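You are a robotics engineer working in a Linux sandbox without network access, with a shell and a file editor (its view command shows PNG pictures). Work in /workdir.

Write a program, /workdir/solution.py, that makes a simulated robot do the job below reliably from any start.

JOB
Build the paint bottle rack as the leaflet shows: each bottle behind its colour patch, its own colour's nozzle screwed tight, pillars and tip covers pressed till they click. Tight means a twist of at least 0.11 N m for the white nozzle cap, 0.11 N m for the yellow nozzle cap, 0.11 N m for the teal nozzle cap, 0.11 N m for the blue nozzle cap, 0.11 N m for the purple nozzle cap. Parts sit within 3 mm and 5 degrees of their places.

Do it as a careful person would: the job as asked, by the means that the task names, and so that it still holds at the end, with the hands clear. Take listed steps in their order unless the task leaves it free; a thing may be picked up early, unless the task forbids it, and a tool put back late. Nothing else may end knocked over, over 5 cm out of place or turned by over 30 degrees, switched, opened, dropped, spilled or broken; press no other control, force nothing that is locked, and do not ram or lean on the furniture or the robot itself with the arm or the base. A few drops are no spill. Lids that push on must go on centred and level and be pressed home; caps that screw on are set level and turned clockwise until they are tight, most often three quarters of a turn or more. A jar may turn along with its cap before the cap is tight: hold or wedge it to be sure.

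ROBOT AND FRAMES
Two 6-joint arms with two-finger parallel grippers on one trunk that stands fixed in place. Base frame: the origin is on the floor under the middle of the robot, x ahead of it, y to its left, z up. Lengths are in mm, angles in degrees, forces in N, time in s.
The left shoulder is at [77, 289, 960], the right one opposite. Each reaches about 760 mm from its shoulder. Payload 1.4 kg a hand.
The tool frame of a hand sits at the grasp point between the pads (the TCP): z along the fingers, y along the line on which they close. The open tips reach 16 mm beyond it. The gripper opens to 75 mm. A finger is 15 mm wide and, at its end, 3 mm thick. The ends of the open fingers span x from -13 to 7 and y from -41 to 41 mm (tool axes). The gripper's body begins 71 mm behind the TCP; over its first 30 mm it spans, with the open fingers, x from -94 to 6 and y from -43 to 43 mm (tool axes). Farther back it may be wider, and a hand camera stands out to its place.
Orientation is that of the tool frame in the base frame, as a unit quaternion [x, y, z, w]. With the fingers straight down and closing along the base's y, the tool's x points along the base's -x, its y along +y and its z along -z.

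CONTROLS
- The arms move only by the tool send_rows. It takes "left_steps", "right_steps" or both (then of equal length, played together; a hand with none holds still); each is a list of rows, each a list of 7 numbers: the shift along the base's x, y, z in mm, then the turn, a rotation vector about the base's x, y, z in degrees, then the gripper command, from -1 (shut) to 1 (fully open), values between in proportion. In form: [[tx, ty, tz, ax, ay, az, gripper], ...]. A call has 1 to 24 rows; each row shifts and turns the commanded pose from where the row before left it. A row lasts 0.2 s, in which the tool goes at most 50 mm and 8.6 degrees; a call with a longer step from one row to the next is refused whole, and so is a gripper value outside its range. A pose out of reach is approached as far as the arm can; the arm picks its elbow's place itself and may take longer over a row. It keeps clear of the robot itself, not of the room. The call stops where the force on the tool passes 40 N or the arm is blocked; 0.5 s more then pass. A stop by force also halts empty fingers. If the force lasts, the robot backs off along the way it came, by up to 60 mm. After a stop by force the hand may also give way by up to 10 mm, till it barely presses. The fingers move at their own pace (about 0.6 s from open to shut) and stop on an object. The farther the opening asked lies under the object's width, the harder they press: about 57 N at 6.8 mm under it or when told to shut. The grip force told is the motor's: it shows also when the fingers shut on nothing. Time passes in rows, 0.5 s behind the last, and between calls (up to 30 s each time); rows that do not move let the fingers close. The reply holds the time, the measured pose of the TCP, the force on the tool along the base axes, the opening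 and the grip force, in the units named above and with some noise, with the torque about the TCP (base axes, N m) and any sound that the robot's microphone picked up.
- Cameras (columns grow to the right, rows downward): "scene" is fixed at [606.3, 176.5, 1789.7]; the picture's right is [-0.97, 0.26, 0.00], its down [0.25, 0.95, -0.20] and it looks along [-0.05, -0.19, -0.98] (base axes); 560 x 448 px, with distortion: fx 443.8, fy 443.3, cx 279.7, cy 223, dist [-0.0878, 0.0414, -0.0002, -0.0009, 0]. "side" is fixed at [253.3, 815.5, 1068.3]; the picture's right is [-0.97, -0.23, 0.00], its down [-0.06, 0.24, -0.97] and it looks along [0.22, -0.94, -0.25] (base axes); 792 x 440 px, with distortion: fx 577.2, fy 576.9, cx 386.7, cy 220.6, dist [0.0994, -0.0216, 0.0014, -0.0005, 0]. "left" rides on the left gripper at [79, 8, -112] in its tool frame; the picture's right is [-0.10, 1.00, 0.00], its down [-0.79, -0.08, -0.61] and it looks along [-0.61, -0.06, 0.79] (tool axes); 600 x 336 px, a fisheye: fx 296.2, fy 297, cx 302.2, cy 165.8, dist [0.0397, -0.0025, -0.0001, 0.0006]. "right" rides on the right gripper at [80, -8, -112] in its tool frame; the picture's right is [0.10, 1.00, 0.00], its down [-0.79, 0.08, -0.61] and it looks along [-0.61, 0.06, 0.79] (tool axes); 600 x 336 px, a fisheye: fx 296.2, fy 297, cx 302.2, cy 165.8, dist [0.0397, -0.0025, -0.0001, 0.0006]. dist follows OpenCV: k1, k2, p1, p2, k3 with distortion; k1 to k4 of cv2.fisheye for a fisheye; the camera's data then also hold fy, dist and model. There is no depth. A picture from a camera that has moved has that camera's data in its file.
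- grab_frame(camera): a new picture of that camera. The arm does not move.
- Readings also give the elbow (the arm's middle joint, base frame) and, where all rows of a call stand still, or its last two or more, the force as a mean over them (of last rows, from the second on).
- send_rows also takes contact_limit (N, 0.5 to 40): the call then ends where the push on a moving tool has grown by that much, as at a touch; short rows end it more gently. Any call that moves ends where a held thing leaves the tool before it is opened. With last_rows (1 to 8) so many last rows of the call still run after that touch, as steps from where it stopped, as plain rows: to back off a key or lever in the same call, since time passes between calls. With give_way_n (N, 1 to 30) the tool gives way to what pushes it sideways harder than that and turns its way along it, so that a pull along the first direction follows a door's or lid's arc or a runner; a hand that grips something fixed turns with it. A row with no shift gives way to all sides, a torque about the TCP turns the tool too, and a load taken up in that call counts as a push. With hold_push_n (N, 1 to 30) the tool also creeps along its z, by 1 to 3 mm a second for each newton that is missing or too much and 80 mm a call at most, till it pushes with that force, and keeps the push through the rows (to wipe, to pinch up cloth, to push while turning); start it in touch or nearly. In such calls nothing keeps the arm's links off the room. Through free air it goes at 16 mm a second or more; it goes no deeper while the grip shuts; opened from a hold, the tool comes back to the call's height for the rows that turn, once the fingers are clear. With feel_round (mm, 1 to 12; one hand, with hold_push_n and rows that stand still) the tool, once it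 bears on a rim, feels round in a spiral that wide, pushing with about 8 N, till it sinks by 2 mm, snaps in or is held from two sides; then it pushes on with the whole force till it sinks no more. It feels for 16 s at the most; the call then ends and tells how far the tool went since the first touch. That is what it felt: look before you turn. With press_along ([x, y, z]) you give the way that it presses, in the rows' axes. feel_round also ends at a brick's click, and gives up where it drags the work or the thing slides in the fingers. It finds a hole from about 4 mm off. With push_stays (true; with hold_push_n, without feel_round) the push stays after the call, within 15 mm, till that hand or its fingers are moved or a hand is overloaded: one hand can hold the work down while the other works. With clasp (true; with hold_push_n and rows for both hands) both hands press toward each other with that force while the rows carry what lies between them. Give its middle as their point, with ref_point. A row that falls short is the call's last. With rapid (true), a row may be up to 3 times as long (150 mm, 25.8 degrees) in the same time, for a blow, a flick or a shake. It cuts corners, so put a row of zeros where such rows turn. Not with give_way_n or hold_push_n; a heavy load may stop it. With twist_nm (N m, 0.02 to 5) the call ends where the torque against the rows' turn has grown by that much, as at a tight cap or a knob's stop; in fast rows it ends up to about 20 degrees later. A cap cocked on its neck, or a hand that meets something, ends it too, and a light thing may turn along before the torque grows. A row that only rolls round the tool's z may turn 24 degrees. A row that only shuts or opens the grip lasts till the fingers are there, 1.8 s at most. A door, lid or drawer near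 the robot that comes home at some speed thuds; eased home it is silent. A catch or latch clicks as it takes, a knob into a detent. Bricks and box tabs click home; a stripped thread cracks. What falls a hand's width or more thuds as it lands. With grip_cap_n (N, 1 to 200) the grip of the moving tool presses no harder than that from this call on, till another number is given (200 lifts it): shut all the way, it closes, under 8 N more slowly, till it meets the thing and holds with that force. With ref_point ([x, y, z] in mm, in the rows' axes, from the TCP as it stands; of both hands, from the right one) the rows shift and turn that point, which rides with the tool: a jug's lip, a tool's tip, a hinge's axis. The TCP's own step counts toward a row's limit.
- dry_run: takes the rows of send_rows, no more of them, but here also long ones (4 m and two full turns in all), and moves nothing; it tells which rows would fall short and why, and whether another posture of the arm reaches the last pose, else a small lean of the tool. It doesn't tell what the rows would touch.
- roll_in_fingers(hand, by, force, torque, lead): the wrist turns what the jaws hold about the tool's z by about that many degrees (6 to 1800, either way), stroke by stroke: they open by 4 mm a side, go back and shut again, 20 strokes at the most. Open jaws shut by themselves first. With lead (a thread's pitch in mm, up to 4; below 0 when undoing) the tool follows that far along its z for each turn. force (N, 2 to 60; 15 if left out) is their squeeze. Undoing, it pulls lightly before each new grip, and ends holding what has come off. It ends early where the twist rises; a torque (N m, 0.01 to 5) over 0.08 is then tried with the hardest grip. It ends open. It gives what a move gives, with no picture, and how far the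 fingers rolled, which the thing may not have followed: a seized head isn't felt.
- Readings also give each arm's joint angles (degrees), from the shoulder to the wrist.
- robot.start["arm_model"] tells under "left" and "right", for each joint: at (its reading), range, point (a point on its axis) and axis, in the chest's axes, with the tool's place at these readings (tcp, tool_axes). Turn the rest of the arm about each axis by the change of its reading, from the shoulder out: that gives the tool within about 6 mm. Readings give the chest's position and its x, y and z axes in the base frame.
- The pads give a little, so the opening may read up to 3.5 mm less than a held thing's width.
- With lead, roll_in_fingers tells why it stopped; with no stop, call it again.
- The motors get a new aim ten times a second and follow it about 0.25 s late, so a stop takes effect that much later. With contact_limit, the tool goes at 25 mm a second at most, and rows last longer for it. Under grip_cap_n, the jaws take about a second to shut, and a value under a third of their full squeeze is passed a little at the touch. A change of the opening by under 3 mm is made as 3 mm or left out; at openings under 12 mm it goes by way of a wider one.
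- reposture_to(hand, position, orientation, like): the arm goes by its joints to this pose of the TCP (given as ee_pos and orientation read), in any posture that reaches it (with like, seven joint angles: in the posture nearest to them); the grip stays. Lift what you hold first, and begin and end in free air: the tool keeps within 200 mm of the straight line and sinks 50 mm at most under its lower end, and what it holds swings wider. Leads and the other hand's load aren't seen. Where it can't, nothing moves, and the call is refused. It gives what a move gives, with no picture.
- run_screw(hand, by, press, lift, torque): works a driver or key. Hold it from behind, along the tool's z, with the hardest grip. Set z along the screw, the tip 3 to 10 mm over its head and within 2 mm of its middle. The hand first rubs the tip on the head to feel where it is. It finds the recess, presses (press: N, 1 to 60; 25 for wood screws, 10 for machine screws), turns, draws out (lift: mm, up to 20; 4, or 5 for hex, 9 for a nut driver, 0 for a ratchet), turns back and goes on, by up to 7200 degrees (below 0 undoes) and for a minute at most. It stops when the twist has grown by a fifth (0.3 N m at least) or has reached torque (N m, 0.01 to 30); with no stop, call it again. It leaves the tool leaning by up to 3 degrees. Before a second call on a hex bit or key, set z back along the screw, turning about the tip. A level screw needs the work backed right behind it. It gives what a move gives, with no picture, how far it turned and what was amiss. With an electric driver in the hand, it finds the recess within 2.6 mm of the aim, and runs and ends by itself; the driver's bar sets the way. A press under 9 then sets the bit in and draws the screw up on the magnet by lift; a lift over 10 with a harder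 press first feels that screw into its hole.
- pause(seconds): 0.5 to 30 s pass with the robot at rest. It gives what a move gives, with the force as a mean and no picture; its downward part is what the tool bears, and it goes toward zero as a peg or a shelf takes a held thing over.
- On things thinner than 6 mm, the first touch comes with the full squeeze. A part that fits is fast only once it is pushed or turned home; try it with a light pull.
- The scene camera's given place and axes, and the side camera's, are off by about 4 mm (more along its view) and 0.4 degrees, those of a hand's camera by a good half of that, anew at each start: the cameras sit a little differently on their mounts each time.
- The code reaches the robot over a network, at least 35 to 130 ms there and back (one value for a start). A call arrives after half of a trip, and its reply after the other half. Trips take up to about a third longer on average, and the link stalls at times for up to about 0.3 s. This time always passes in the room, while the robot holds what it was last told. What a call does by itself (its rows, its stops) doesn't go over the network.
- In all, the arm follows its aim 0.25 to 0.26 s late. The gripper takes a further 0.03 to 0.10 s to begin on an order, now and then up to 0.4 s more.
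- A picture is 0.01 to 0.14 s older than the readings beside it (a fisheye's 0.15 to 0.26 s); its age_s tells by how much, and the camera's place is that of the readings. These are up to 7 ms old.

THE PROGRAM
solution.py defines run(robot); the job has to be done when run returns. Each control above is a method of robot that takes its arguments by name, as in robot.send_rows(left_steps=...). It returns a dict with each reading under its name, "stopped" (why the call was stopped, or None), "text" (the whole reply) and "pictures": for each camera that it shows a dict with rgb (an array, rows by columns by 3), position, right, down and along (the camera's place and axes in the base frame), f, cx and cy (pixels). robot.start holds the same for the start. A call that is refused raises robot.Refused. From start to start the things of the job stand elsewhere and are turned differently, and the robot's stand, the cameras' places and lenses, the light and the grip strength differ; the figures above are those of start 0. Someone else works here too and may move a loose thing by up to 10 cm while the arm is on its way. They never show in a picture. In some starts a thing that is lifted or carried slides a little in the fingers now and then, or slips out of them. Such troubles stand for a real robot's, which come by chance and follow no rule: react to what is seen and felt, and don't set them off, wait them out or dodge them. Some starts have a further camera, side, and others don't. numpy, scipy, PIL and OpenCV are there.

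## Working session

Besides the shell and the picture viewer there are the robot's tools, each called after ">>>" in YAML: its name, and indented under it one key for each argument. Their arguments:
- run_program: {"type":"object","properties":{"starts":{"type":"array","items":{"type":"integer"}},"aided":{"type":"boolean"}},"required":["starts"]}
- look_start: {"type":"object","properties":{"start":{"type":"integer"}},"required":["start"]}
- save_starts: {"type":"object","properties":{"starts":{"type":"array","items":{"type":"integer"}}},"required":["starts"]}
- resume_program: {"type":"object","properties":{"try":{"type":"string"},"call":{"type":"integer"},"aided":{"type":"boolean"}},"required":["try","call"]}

Start 0 reads:
time_s: 0.0
left_ee_pos: [316.8, 97.7, 976.2]
left_orientation: [0.008, 1.0, -0.007, 0.002]
left_wrist_force: [-0.6, -0.4, 0.9]
left_moment: [-0.01, 0.01, 0.02]
left_grip_width: 74.9
left_finger_force: 0.0
left_joint angles: [33.8, 19.5, 0.0, 82.5, 77.4, 89.4, 32.8]
left_elbow: [150.0, 239.9, 1209.1]
right_ee_pos: [244.8, -481.9, 996.6]
right_orientation: [0.005, 1.0, 0.0, -0.003]
right_wrist_force: [0.3, -1.2, 0.1]
right_moment: [-0.04, -0.02, 0.0]
right_grip_width: 74.9
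right_finger_force: 0.0
right_joint angles: [-38.5, 4.7, 0.0, 96.0, 79.5, 90.2, -37.8]
right_elbow: [93.1, -326.1, 1223.0]
chest position: [0.1, 0.1, 960.1]
chest axes: [[1.0, 0.0004, 0.0], [-0.0004, 1.0, 0.0], [0.0, 0.0, 1.0]]
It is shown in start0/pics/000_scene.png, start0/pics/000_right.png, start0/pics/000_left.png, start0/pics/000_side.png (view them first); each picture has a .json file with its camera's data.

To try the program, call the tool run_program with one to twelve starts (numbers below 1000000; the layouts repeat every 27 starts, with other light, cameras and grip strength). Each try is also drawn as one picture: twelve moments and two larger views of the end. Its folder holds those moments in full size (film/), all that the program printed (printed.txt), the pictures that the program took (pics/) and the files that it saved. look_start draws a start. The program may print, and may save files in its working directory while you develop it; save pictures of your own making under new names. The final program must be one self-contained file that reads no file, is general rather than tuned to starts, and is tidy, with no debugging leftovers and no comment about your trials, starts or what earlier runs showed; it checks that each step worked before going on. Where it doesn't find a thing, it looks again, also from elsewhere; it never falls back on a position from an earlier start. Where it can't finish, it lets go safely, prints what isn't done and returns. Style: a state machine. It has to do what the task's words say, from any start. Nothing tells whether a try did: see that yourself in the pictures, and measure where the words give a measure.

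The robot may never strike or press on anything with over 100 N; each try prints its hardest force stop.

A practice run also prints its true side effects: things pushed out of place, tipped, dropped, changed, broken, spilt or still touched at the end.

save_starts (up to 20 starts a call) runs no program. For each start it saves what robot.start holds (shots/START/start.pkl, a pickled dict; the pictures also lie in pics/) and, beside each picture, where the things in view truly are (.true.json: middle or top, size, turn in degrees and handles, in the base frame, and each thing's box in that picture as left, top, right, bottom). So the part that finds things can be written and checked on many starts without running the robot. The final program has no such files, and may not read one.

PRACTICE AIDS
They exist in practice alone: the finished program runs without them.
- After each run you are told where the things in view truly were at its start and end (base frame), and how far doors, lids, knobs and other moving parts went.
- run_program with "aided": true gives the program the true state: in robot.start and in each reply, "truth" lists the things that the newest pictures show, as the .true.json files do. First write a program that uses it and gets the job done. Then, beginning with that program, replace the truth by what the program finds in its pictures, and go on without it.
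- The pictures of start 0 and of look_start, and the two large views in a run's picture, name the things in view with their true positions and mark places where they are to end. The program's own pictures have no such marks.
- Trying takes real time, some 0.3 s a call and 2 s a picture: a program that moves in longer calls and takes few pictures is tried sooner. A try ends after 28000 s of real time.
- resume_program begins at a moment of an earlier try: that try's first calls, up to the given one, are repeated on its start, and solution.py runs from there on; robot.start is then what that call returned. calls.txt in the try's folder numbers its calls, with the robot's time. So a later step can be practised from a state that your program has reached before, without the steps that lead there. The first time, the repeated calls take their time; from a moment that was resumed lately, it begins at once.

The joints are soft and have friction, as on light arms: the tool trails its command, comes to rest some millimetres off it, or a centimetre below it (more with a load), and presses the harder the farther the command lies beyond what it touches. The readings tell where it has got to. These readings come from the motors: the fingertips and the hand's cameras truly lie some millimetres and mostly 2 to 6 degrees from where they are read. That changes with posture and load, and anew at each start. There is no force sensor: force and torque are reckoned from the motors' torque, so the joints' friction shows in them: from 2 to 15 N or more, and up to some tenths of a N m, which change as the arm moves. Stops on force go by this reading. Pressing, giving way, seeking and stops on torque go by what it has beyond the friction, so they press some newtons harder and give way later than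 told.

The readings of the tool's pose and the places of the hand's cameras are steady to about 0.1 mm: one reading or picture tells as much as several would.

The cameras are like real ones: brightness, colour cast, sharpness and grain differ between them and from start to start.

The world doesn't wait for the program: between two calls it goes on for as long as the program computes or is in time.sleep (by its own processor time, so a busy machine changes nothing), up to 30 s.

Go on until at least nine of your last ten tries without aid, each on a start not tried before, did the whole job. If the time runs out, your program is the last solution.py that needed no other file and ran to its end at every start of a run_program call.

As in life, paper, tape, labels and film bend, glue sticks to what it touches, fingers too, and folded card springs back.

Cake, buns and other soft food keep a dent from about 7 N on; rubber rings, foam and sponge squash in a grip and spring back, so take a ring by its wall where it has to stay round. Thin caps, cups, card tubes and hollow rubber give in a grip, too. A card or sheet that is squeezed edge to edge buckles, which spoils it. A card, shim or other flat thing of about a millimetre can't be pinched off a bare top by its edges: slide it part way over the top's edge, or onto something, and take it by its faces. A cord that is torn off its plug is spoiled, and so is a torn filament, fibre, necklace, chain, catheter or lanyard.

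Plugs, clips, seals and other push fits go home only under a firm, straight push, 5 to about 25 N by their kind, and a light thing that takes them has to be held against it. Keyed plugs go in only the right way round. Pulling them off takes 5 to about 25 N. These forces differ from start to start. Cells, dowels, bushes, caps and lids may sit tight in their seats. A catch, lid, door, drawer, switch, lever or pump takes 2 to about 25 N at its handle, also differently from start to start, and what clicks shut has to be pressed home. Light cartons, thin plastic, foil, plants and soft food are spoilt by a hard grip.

```bash
cd /workdir; ls -laR . | head -60; nproc; free -g; python3 -c "import cv2, numpy, scipy; print(cv2.__version__, numpy.__version__, scipy.__version__)"
```

```text
.:
total 16
drwxr-xr-x  4 agent agent 4096 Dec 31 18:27 .
drwxr-xr-x 22 root  root  4096 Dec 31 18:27 ..
drwxr-xr-x  2 agent agent 4096 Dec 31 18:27 pics
drwxr-xr-x  3 agent agent 4096 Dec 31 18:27 start0

./pics:
total 8
drwxr-xr-x 2 agent agent 4096 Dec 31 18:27 .
drwxr-xr-x 4 agent agent 4096 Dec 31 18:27 ..

./start0:
total 12
drwxr-xr-x 3 agent agent 4096 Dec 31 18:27 .
drwxr-xr-x 4 agent agent 4096 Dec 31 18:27 ..
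drwxr-xr-x 2 agent agent 4096 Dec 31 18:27 pics

./start0/pics:
total 1500
drwxr-xr-x 2 agent agent   4096 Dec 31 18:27 .
drwxr-xr-x 3 agent agent   4096 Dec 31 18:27 ..
-rw-r--r-- 1 agent agent    271 Jan  1  1970 000_left.json
-rw-r--r-- 1 agent agent 337746 Jan  1  1970 000_left.png
-rw-r--r-- 1 agent agent    274 Jan  1  1970 000_right.json
-rw-r--r-- 1 agent agent 324950 Jan  1  1970 000_right.png
-rw-r--r-- 1 agent agent    276 Jan  1  1970 000_scene.json
-rw-r--r-- 1 agent agent 343892 Jan  1  1970 000_scene.png
-rw-r--r-- 1 agent agent    275 Jan  1  1970 000_side.json
-rw-r--r-- 1 agent agent 497559 Jan  1  1970 000_side.png
2
               total        used        free      shared  buff/cache   available
Mem:               3           0           3           0           0           3
Swap:              0           0           0
4.12.0 2.3.5 1.16.1
```

View /workdir/start0/pics/000_scene.png

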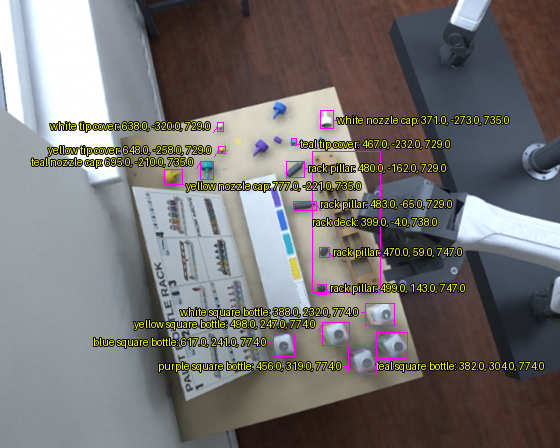

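View /workdir/start0/pics/000_right.png

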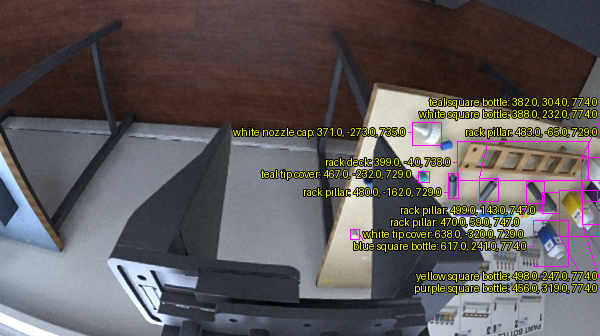

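View /workdir/start0/pics/000_left.png

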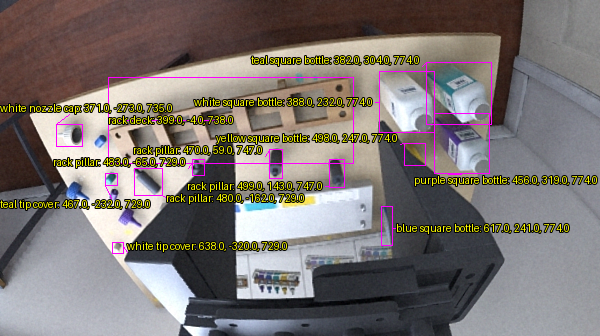

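View /workdir/start0/pics/000_side.png

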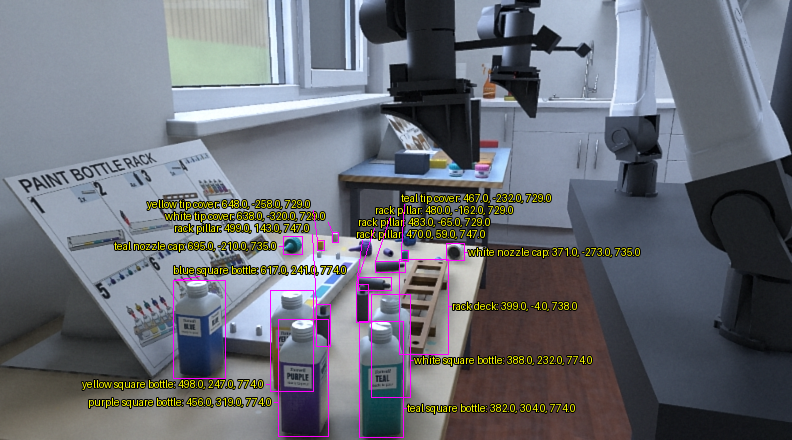

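>>> save_starts:
  starts: [0,1,2,3,4,5,6,7,8,9,10,11,12,13,14,15,16,17,18,19]

```text
shots/0: start.pkl, pics/000_scene.true.json, pics/000_right.true.json, pics/000_left.true.json, pics/000_side.true.json
shots/1: start.pkl, pics/000_scene.true.json, pics/000_right.true.json, pics/000_left.true.json, pics/000_side.true.json
shots/2: start.pkl, pics/000_scene.true.json, pics/000_right.true.json, pics/000_left.true.json, pics/000_side.true.json
shots/3: start.pkl, pics/000_scene.true.json, pics/000_right.true.json, pics/000_left.true.json, pics/000_side.true.json
shots/4: start.pkl, pics/000_scene.true.json, pics/000_right.true.json, pics/000_left.true.json, pics/000_side.true.json
shots/5: start.pkl, pics/000_scene.true.json, pics/000_right.true.json, pics/000_left.true.json, pics/000_side.true.json
shots/6: start.pkl, pics/000_scene.true.json, pics/000_right.true.json, pics/000_left.true.json, pics/000_side.true.json
shots/7: start.pkl, pics/000_scene.true.json, pics/000_right.true.json, pics/000_left.true.json, pics/000_side.true.json
shots/8: start.pkl, pics/000_scene.true.json, pics/000_right.true.json, pics/000_left.true.json, pics/000_side.true.json
shots/9: start.pkl, pics/000_scene.true.json, pics/000_right.true.json, pics/000_left.true.json, pics/000_side.true.json
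shots/10: start.pkl, pics/000_scene.true.json, pics/000_right.true.json, pics/000_left.true.json, pics/000_side.true.json
shots/11: start.pkl, pics/000_scene.true.json, pics/000_right.true.json, pics/000_left.true.json, pics/000_side.true.json
shots/12: start.pkl, pics/000_scene.true.json, pics/000_right.true.json, pics/000_left.true.json, pics/000_side.true.json
shots/13: start.pkl, pics/000_scene.true.json, pics/000_right.true.json, pics/000_left.true.json, pics/000_side.true.json
shots/14: start.pkl, pics/000_scene.true.json, pics/000_right.true.json, pics/000_left.true.json, pics/000_side.true.json
shots/15: start.pkl, pics/000_scene.true.json, pics/000_right.true.json, pics/000_left.true.json, pics/000_side.true.json
shots/16: start.pkl, pics/000_scene.true.json, pics/000_right.true.json, pics/000_left.true.json, pics/000_side.true.json
shots/17: start.pkl, pics/000_scene.true.json, pics/000_right.true.json, pics/000_left.true.json, pics/000_side.true.json
shots/18: start.pkl, pics/000_scene.true.json, pics/000_right.true.json, pics/000_left.true.json, pics/000_side.true.json
shots/19: start.pkl, pics/000_scene.true.json, pics/000_right.true.json, pics/000_left.true.json, pics/000_side.true.json
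```

```bash
cd /workdir; cat start0/pics/*.json; ls -R shots | head -40
```

```text
{"position": [236.7, 108.5, 1088.1], "right": [0.112, 0.9936, -0.0144], "down": [0.7845, -0.0795, 0.615], "along": [0.61, -0.0802, -0.7884], "f": 296.2, "cx": 302.2, "cy": 165.8, "fy": 297.0, "dist": [0.0397, -0.0025, -0.0001, 0.0006], "model": "fisheye", "age_s": 0.194}{"position": [164.9, -487.7, 1109.9], "right": [-0.0874, 0.9962, -0.0001], "down": [0.7914, 0.0696, 0.6074], "along": [0.6051, 0.053, -0.7944], "f": 296.2, "cx": 302.2, "cy": 165.8, "fy": 297.0, "dist": [0.0397, -0.0025, -0.0001, 0.0006], "model": "fisheye", "age_s": 0.164}{"position": [606.3, 176.5, 1789.7], "right": [-0.9669, 0.2551, 0.0], "down": [0.2498, 0.9471, -0.2015], "along": [-0.0514, -0.1949, -0.9795], "f": 443.8, "cx": 279.7, "cy": 223.0, "fy": 443.3, "dist": [-0.0878, 0.0414, -0.0002, -0.0009, 0], "model": "radial", "age_s": 0.031}{"position": [253.3, 815.5, 1068.3], "right": [-0.974, -0.2266, 0.0], "down": [-0.0557, 0.2394, -0.9693], "along": [0.2197, -0.9441, -0.2458], "f": 577.2, "cx": 386.7, "cy": 220.6, "fy": 576.9, "dist": [0.0994, -0.0216, 0.0014, -0.0005, 0], "model": "radial", "age_s": 0.021}shots:
0
1
10
11
12
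13
14
15
16
17
18
19
2
3
4
5
6
7
8
9

shots/0:
pics
start.pkl

shots/0/pics:
000_left.json
000_left.png
000_left.true.json
000_right.json
000_right.png
000_right.true.json
000_scene.json
000_scene.png
000_scene.true.json
000_side.json
000_side.png
000_side.true.json
```

```bash
cd /workdir; cat shots/0/pics/000_scene.true.json; echo; python3 -c "
import pickle
d=pickle.load(open('shots/0/start.pkl','rb'))
for k,v in d.items():
    if k=='pictures':
        for c,p in v.items(): print(c,{kk:(vv.shape if hasattr(vv,'shape') else vv) for kk,vv in p.items()})
    else: print(k,v)
"
```

```text
{"time_s": 0.0, "things": [{"name": "rack deck", "centre": [399.0, -4.0, 738.0], "size": [348.0, 58.0, 8.0], "yaw": -87.0, "tilt": 0, "foot_top_z": [734.0, 742.0], "box": [312, 151, 380, 292]}, {"name": "white square bottle", "centre": [388.0, 232.0, 774.0], "size": [40.0, 40.0, 109.0], "yaw": -173.0, "tilt": 0, "foot_top_z": [720.0, 829.0], "box": [365, 303, 394, 325]}, {"name": "yellow square bottle", "centre": [498.0, 247.0, 774.0], "size": [40.0, 40.0, 109.0], "yaw": -83.0, "tilt": 0, "foot_top_z": [720.0, 829.0], "box": [322, 322, 349, 345]}, {"name": "teal square bottle", "centre": [382.0, 304.0, 774.0], "size": [40.0, 40.0, 109.0], "yaw": -69.0, "tilt": 0, "foot_top_z": [720.0, 829.0], "box": [376, 332, 407, 358]}, {"name": "blue square bottle", "centre": [617.0, 241.0, 774.0], "size": [40.0, 40.0, 109.0], "yaw": -90.0, "tilt": 0, "foot_top_z": [720.0, 829.0], "box": [273, 333, 294, 356]}, {"name": "purple square bottle", "centre": [456.0, 319.0, 774.0], "size": [40.0, 40.0, 109.0], "yaw": -175.0, "tilt": 0, "foot_top_z": [720.0, 829.0], "box": [348, 347, 376, 373]}, {"name": "rack pillar", "centre": [499.0, 143.0, 747.0], "size": [18.0, 18.0, 54.0], "yaw": -108.0, "tilt": 0,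 "foot_top_z": [720.0, 774.0], "box": [317, 284, 326, 294]}, {"name": "rack pillar", "centre": [470.0, 59.0, 747.0], "size": [18.0, 18.0, 54.0], "yaw": -108.0, "tilt": 0, "foot_top_z": [720.0, 774.0], "box": [319, 247, 329, 257]}, {"name": "rack pillar", "centre": [483.0, -65.0, 729.0], "size": [18.0, 18.0, 54.0], "yaw": 173.0, "tilt": 90, "foot_top_z": [720.0, 738.0], "box": [293, 201, 316, 210]}, {"name": "rack pillar", "centre": [480.0, -162.0, 729.0], "size": [18.0, 18.0, 54.0], "yaw": -154.0, "tilt": 90, "foot_top_z": [720.0, 738.0], "box": [286, 161, 304, 177]}, {"name": "white nozzle cap", "centre": [371.0, -273.0, 735.0], "size": [31.0, 31.0, 43.0], "yaw": -102.0, "tilt": 90, "foot_top_z": [720.0, 751.0], "box": [320, 110, 333, 128]}, {"name": "white tip cover", "centre": [638.0, -320.0, 729.0], "size": [14.0, 14.0, 19.0], "yaw": -123.0, "tilt": 0, "foot_top_z": [720.0, 739.0], "box": [217, 122, 223, 131]}, {"name": "yellow nozzle cap", "centre": [777.0, -221.0, 735.0], "size": [31.0, 31.0, 43.0], "yaw": -168.0, "tilt": 90, "foot_top_z": [720.0, 751.0], "box": [164, 169, 182, 184]}, {"name": "yellow tip cover", "centre": [648.0, -258.0, 729.0], "size": [14.0, 14.0, 19.0], "yaw": -108.0, "tilt": 0, "foot_top_z": [720.0, 739.0], "box": [218, 146, 225, 153]}, {"name": "teal nozzle cap", "centre": [695.0, -210.0, 735.0], "size": [31.0, 31.0, 43.0], "yaw": 81.0, "tilt": 90, "foot_top_z": [720.0, 751.0], "box": [200, 161, 213, 179]}, {"name": "teal tip cover", "centre": [467.0, -232.0, 729.0], "size": [14.0, 14.0, 19.0], "yaw": -112.0, "tilt": 0, "foot_top_z": [720.0, 739.0], "box": [291, 138, 296, 145]}]}
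stopped None
text time_s: 0.0
left_ee_pos: [316.8, 97.7, 976.2]
left_orientation: [0.008, 1.0, -0.007, 0.002]
left_wrist_force: [-0.6, -0.4, 0.9]
left_moment: [-0.01, 0.01, 0.02]
left_grip_width: 74.9
left_finger_force: 0.0
left_joint angles: [33.8, 19.5, 0.0, 82.5, 77.4, 89.4, 32.8]
left_elbow: [150.0, 239.9, 1209.1]
right_ee_pos: [244.8, -481.9, 996.6]
right_orientation: [0.005, 1.0, 0.0, -0.003]
right_wrist_force: [0.3, -1.2, 0.1]
right_moment: [-0.04, -0.02, 0.0]
right_grip_width: 74.9
right_finger_force: 0.0
right_joint angles: [-38.5, 4.7, 0.0, 96.0, 79.5, 90.2, -37.8]
right_elbow: [93.1, -326.1, 1223.0]
chest position: [0.1, 0.1, 960.1]
chest axes: [[1.0, 0.0004, 0.0], [-0.0004, 1.0, 0.0], [0.0, 0.0, 1.0]]
time_s 0.0
left_ee_pos [316.8, 97.7, 976.2]
left_orientation [0.008, 1.0, -0.007, 0.002]
left_wrist_force [-0.6, -0.4, 0.9]
left_moment [-0.01, 0.01, 0.02]
left_grip_width 74.9
left_finger_force 0.0
left_joint angles [33.8, 19.5, 0.0, 82.5, 77.4, 89.4, 32.8]
left_elbow [150.0, 239.9, 1209.1]
right_ee_pos [244.8, -481.9, 996.6]
right_orientation [0.005, 1.0, 0.0, -0.003]
right_wrist_force [0.3, -1.2, 0.1]
right_moment [-0.04, -0.02, 0.0]
right_grip_width 74.9
right_finger_force 0.0
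right_joint angles [-38.5, 4.7, 0.0, 96.0, 79.5, 90.2, -37.8]
right_elbow [93.1, -326.1, 1223.0]
chest position [0.1, 0.1, 960.1]
chest axes [[1.0, 0.0004, 0.0], [-0.0004, 1.0, 0.0], [0.0, 0.0, 1.0]]
scene {'position': (3,), 'right': (3,), 'down': (3,), 'along': (3,), 'f': 443.8, 'cx': 279.7, 'cy': 223.0, 'fy': 443.3, 'dist': (5,), 'model': 'radial', 'age_s': 0.031, 'rgb': (448, 560, 3)}
right {'position': (3,), 'right': (3,), 'down': (3,), 'along': (3,), 'f': 296.2, 'cx': 302.2, 'cy': 165.8, 'fy': 297.0, 'dist': (4,), 'model': 'fisheye', 'age_s': 0.164, 'rgb': (336, 600, 3)}
left {'position': (3,), 'right': (3,), 'down': (3,), 'along': (3,), 'f': 296.2, 'cx': 302.2, 'cy': 165.8, 'fy': 297.0, 'dist': (4,), 'model': 'fisheye', 'age_s': 0.194, 'rgb': (336, 600, 3)}
side {'position': (3,), 'right': (3,), 'down': (3,), 'along': (3,), 'f': 577.2, 'cx': 386.7, 'cy': 220.6, 'fy': 576.9, 'dist': (5,), 'model': 'radial', 'age_s': 0.021, 'rgb': (440, 792, 3)}
arm_model {'left': {'at': [33.76, 19.54, 0.0, 82.48, 77.37, 89.39, 32.84], 'range': [[-148.0, 173.0], [-88.0, 118.0], [0.0, 0.0], [2.0, 175.0], [-88.0, 88.0], [2.0, 178.0], [-118.0, 118.0]], 'point': [[60.0, 300.0, -40.9], [76.6, 288.9, 0.0], [76.6, 288.9, 0.0], [150.0, 239.8, 248.8], [359.6, 99.7, 256.5], [393.1, 77.3, 182.9], [360.4, 98.7, 147.2]], 'axis': [[0.0, 0.0, -1.0], [0.5557, 0.8314, 0.0], [0.0, 0.0, 0.0], [0.5557, 0.8314, 0.0], [0.5557, 0.8314, 0.0], [0.8313, -0.5557, 0.0107], [-0.003, 0.0148, 0.9999]], 'slides': [False, False, False, False, False, False, False], 'tcp': [316.8, 97.5, 16.1], 'tool_axes': [[-0.9999, 0.0161, -0.0032], [0.0161, 0.9998, -0.0148], [0.003, -0.0148, -0.9999]]}, 'right': {'at': [-38.45, 4.67, 0.0, 96.04, 79.5, 90.22, -37.79], 'range': [[-148.0, 173.0], [-88.0, 118.0], [0.0, 0.0], [2.0, 175.0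], [-88.0, 88.0], [2.0, 178.0], [-118.0, 118.0]], 'point': [[60.0, -300.0, -40.9], [75.7, -312.4, 0.0], [75.7, -312.4, 0.0], [92.5, -325.8, 263.1], [289.8, -482.4, 276.5], [320.5, -506.8, 202.4], [289.3, -482.3, 167.2]], 'axis': [[0.0, 0.0, 1.0], [0.6219, 0.7831, 0.0], [0.0, 0.0, 0.0], [0.6219, 0.7831, 0.0], [0.6219, 0.7831, 0.0], [-0.7831, 0.6219, 0.0038], [-0.0053, -0.0007, -1.0]], 'slides': [False, False, False, False, False, False, False], 'tcp': [244.6, -481.9, 36.5], 'tool_axes': [[-0.9999, 0.0116, 0.0053], [0.0116, 0.9999, -0.0007], [-0.0053, -0.0007, -1.0]]}}
```

>>> save_starts:
  starts: [20,21,22,23,24,25,26]

```text
shots/20: start.pkl, pics/000_scene.true.json, pics/000_right.true.json, pics/000_left.true.json, pics/000_side.true.json
shots/21: start.pkl, pics/000_scene.true.json, pics/000_right.true.json, pics/000_left.true.json, pics/000_side.true.json
shots/22: start.pkl, pics/000_scene.true.json, pics/000_right.true.json, pics/000_left.true.json, pics/000_side.true.json
shots/23: start.pkl, pics/000_scene.true.json, pics/000_right.true.json, pics/000_left.true.json, pics/000_side.true.json
shots/24: start.pkl, pics/000_scene.true.json, pics/000_right.true.json, pics/000_left.true.json, pics/000_side.true.json
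shots/25: start.pkl, pics/000_scene.true.json, pics/000_right.true.json, pics/000_left.true.json, pics/000_side.true.json
shots/26: start.pkl, pics/000_scene.true.json, pics/000_right.true.json, pics/000_left.true.json, pics/000_side.true.json
```

```bash
cd /workdir; mkdir -p dev/v; cat > dev/montage.py <<'E'
import sys,cv2,numpy as np
def mont(files,cols,scale=1.0,out='dev/v/m.png',labels=None):
    ims=[cv2.imread(f) if isinstance(f,str) else f for f in files]
    ims=[cv2.resize(i,None,fx=scale,fy=scale,interpolation=cv2.INTER_CUBIC if scale>1 else cv2.INTER_AREA) if scale!=1 else i.copy() for i in ims]
    h=max(i.shape[0] for i in ims);w=max(i.shape[1] for i in ims)
    rows=(len(ims)+cols-1)//cols
    M=np.zeros((rows*h,cols*w,3),np.uint8)
    for k,i in enumerate(ims):
        r,c=divmod(k,cols)
        if labels: cv2.putText(i,str(labels[k]),(3,14),cv2.FONT_HERSHEY_SIMPLEX,0.5,(0,0,255),1)
        M[r*h:r*h+i.shape[0],c*w:c*w+i.shape[1]]=i
    cv2.imwrite(out,M)
E
python3 -c "
import sys; sys.path.insert(0,'dev')
from montage import *
mont([f'shots/{i}/pics/000_scene.png' for i in range(9)],3,1.0,'dev/v/m1.png',list(range(9)))
mont([f'shots/{i}/pics/000_scene.png' for i in range(9,18)],3,1.0,'dev/v/m2.png',list(range(9,18)))
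mont([f'shots/{i}/pics/000_scene.png' for i in range(18,27)],3,1.0,'dev/v/m3.png',list(range(18,27)))
mont(['shots/0/pics/000_side.png'],1,2.2,'dev/v/s0.png')
"
```

```text
(no output)
```

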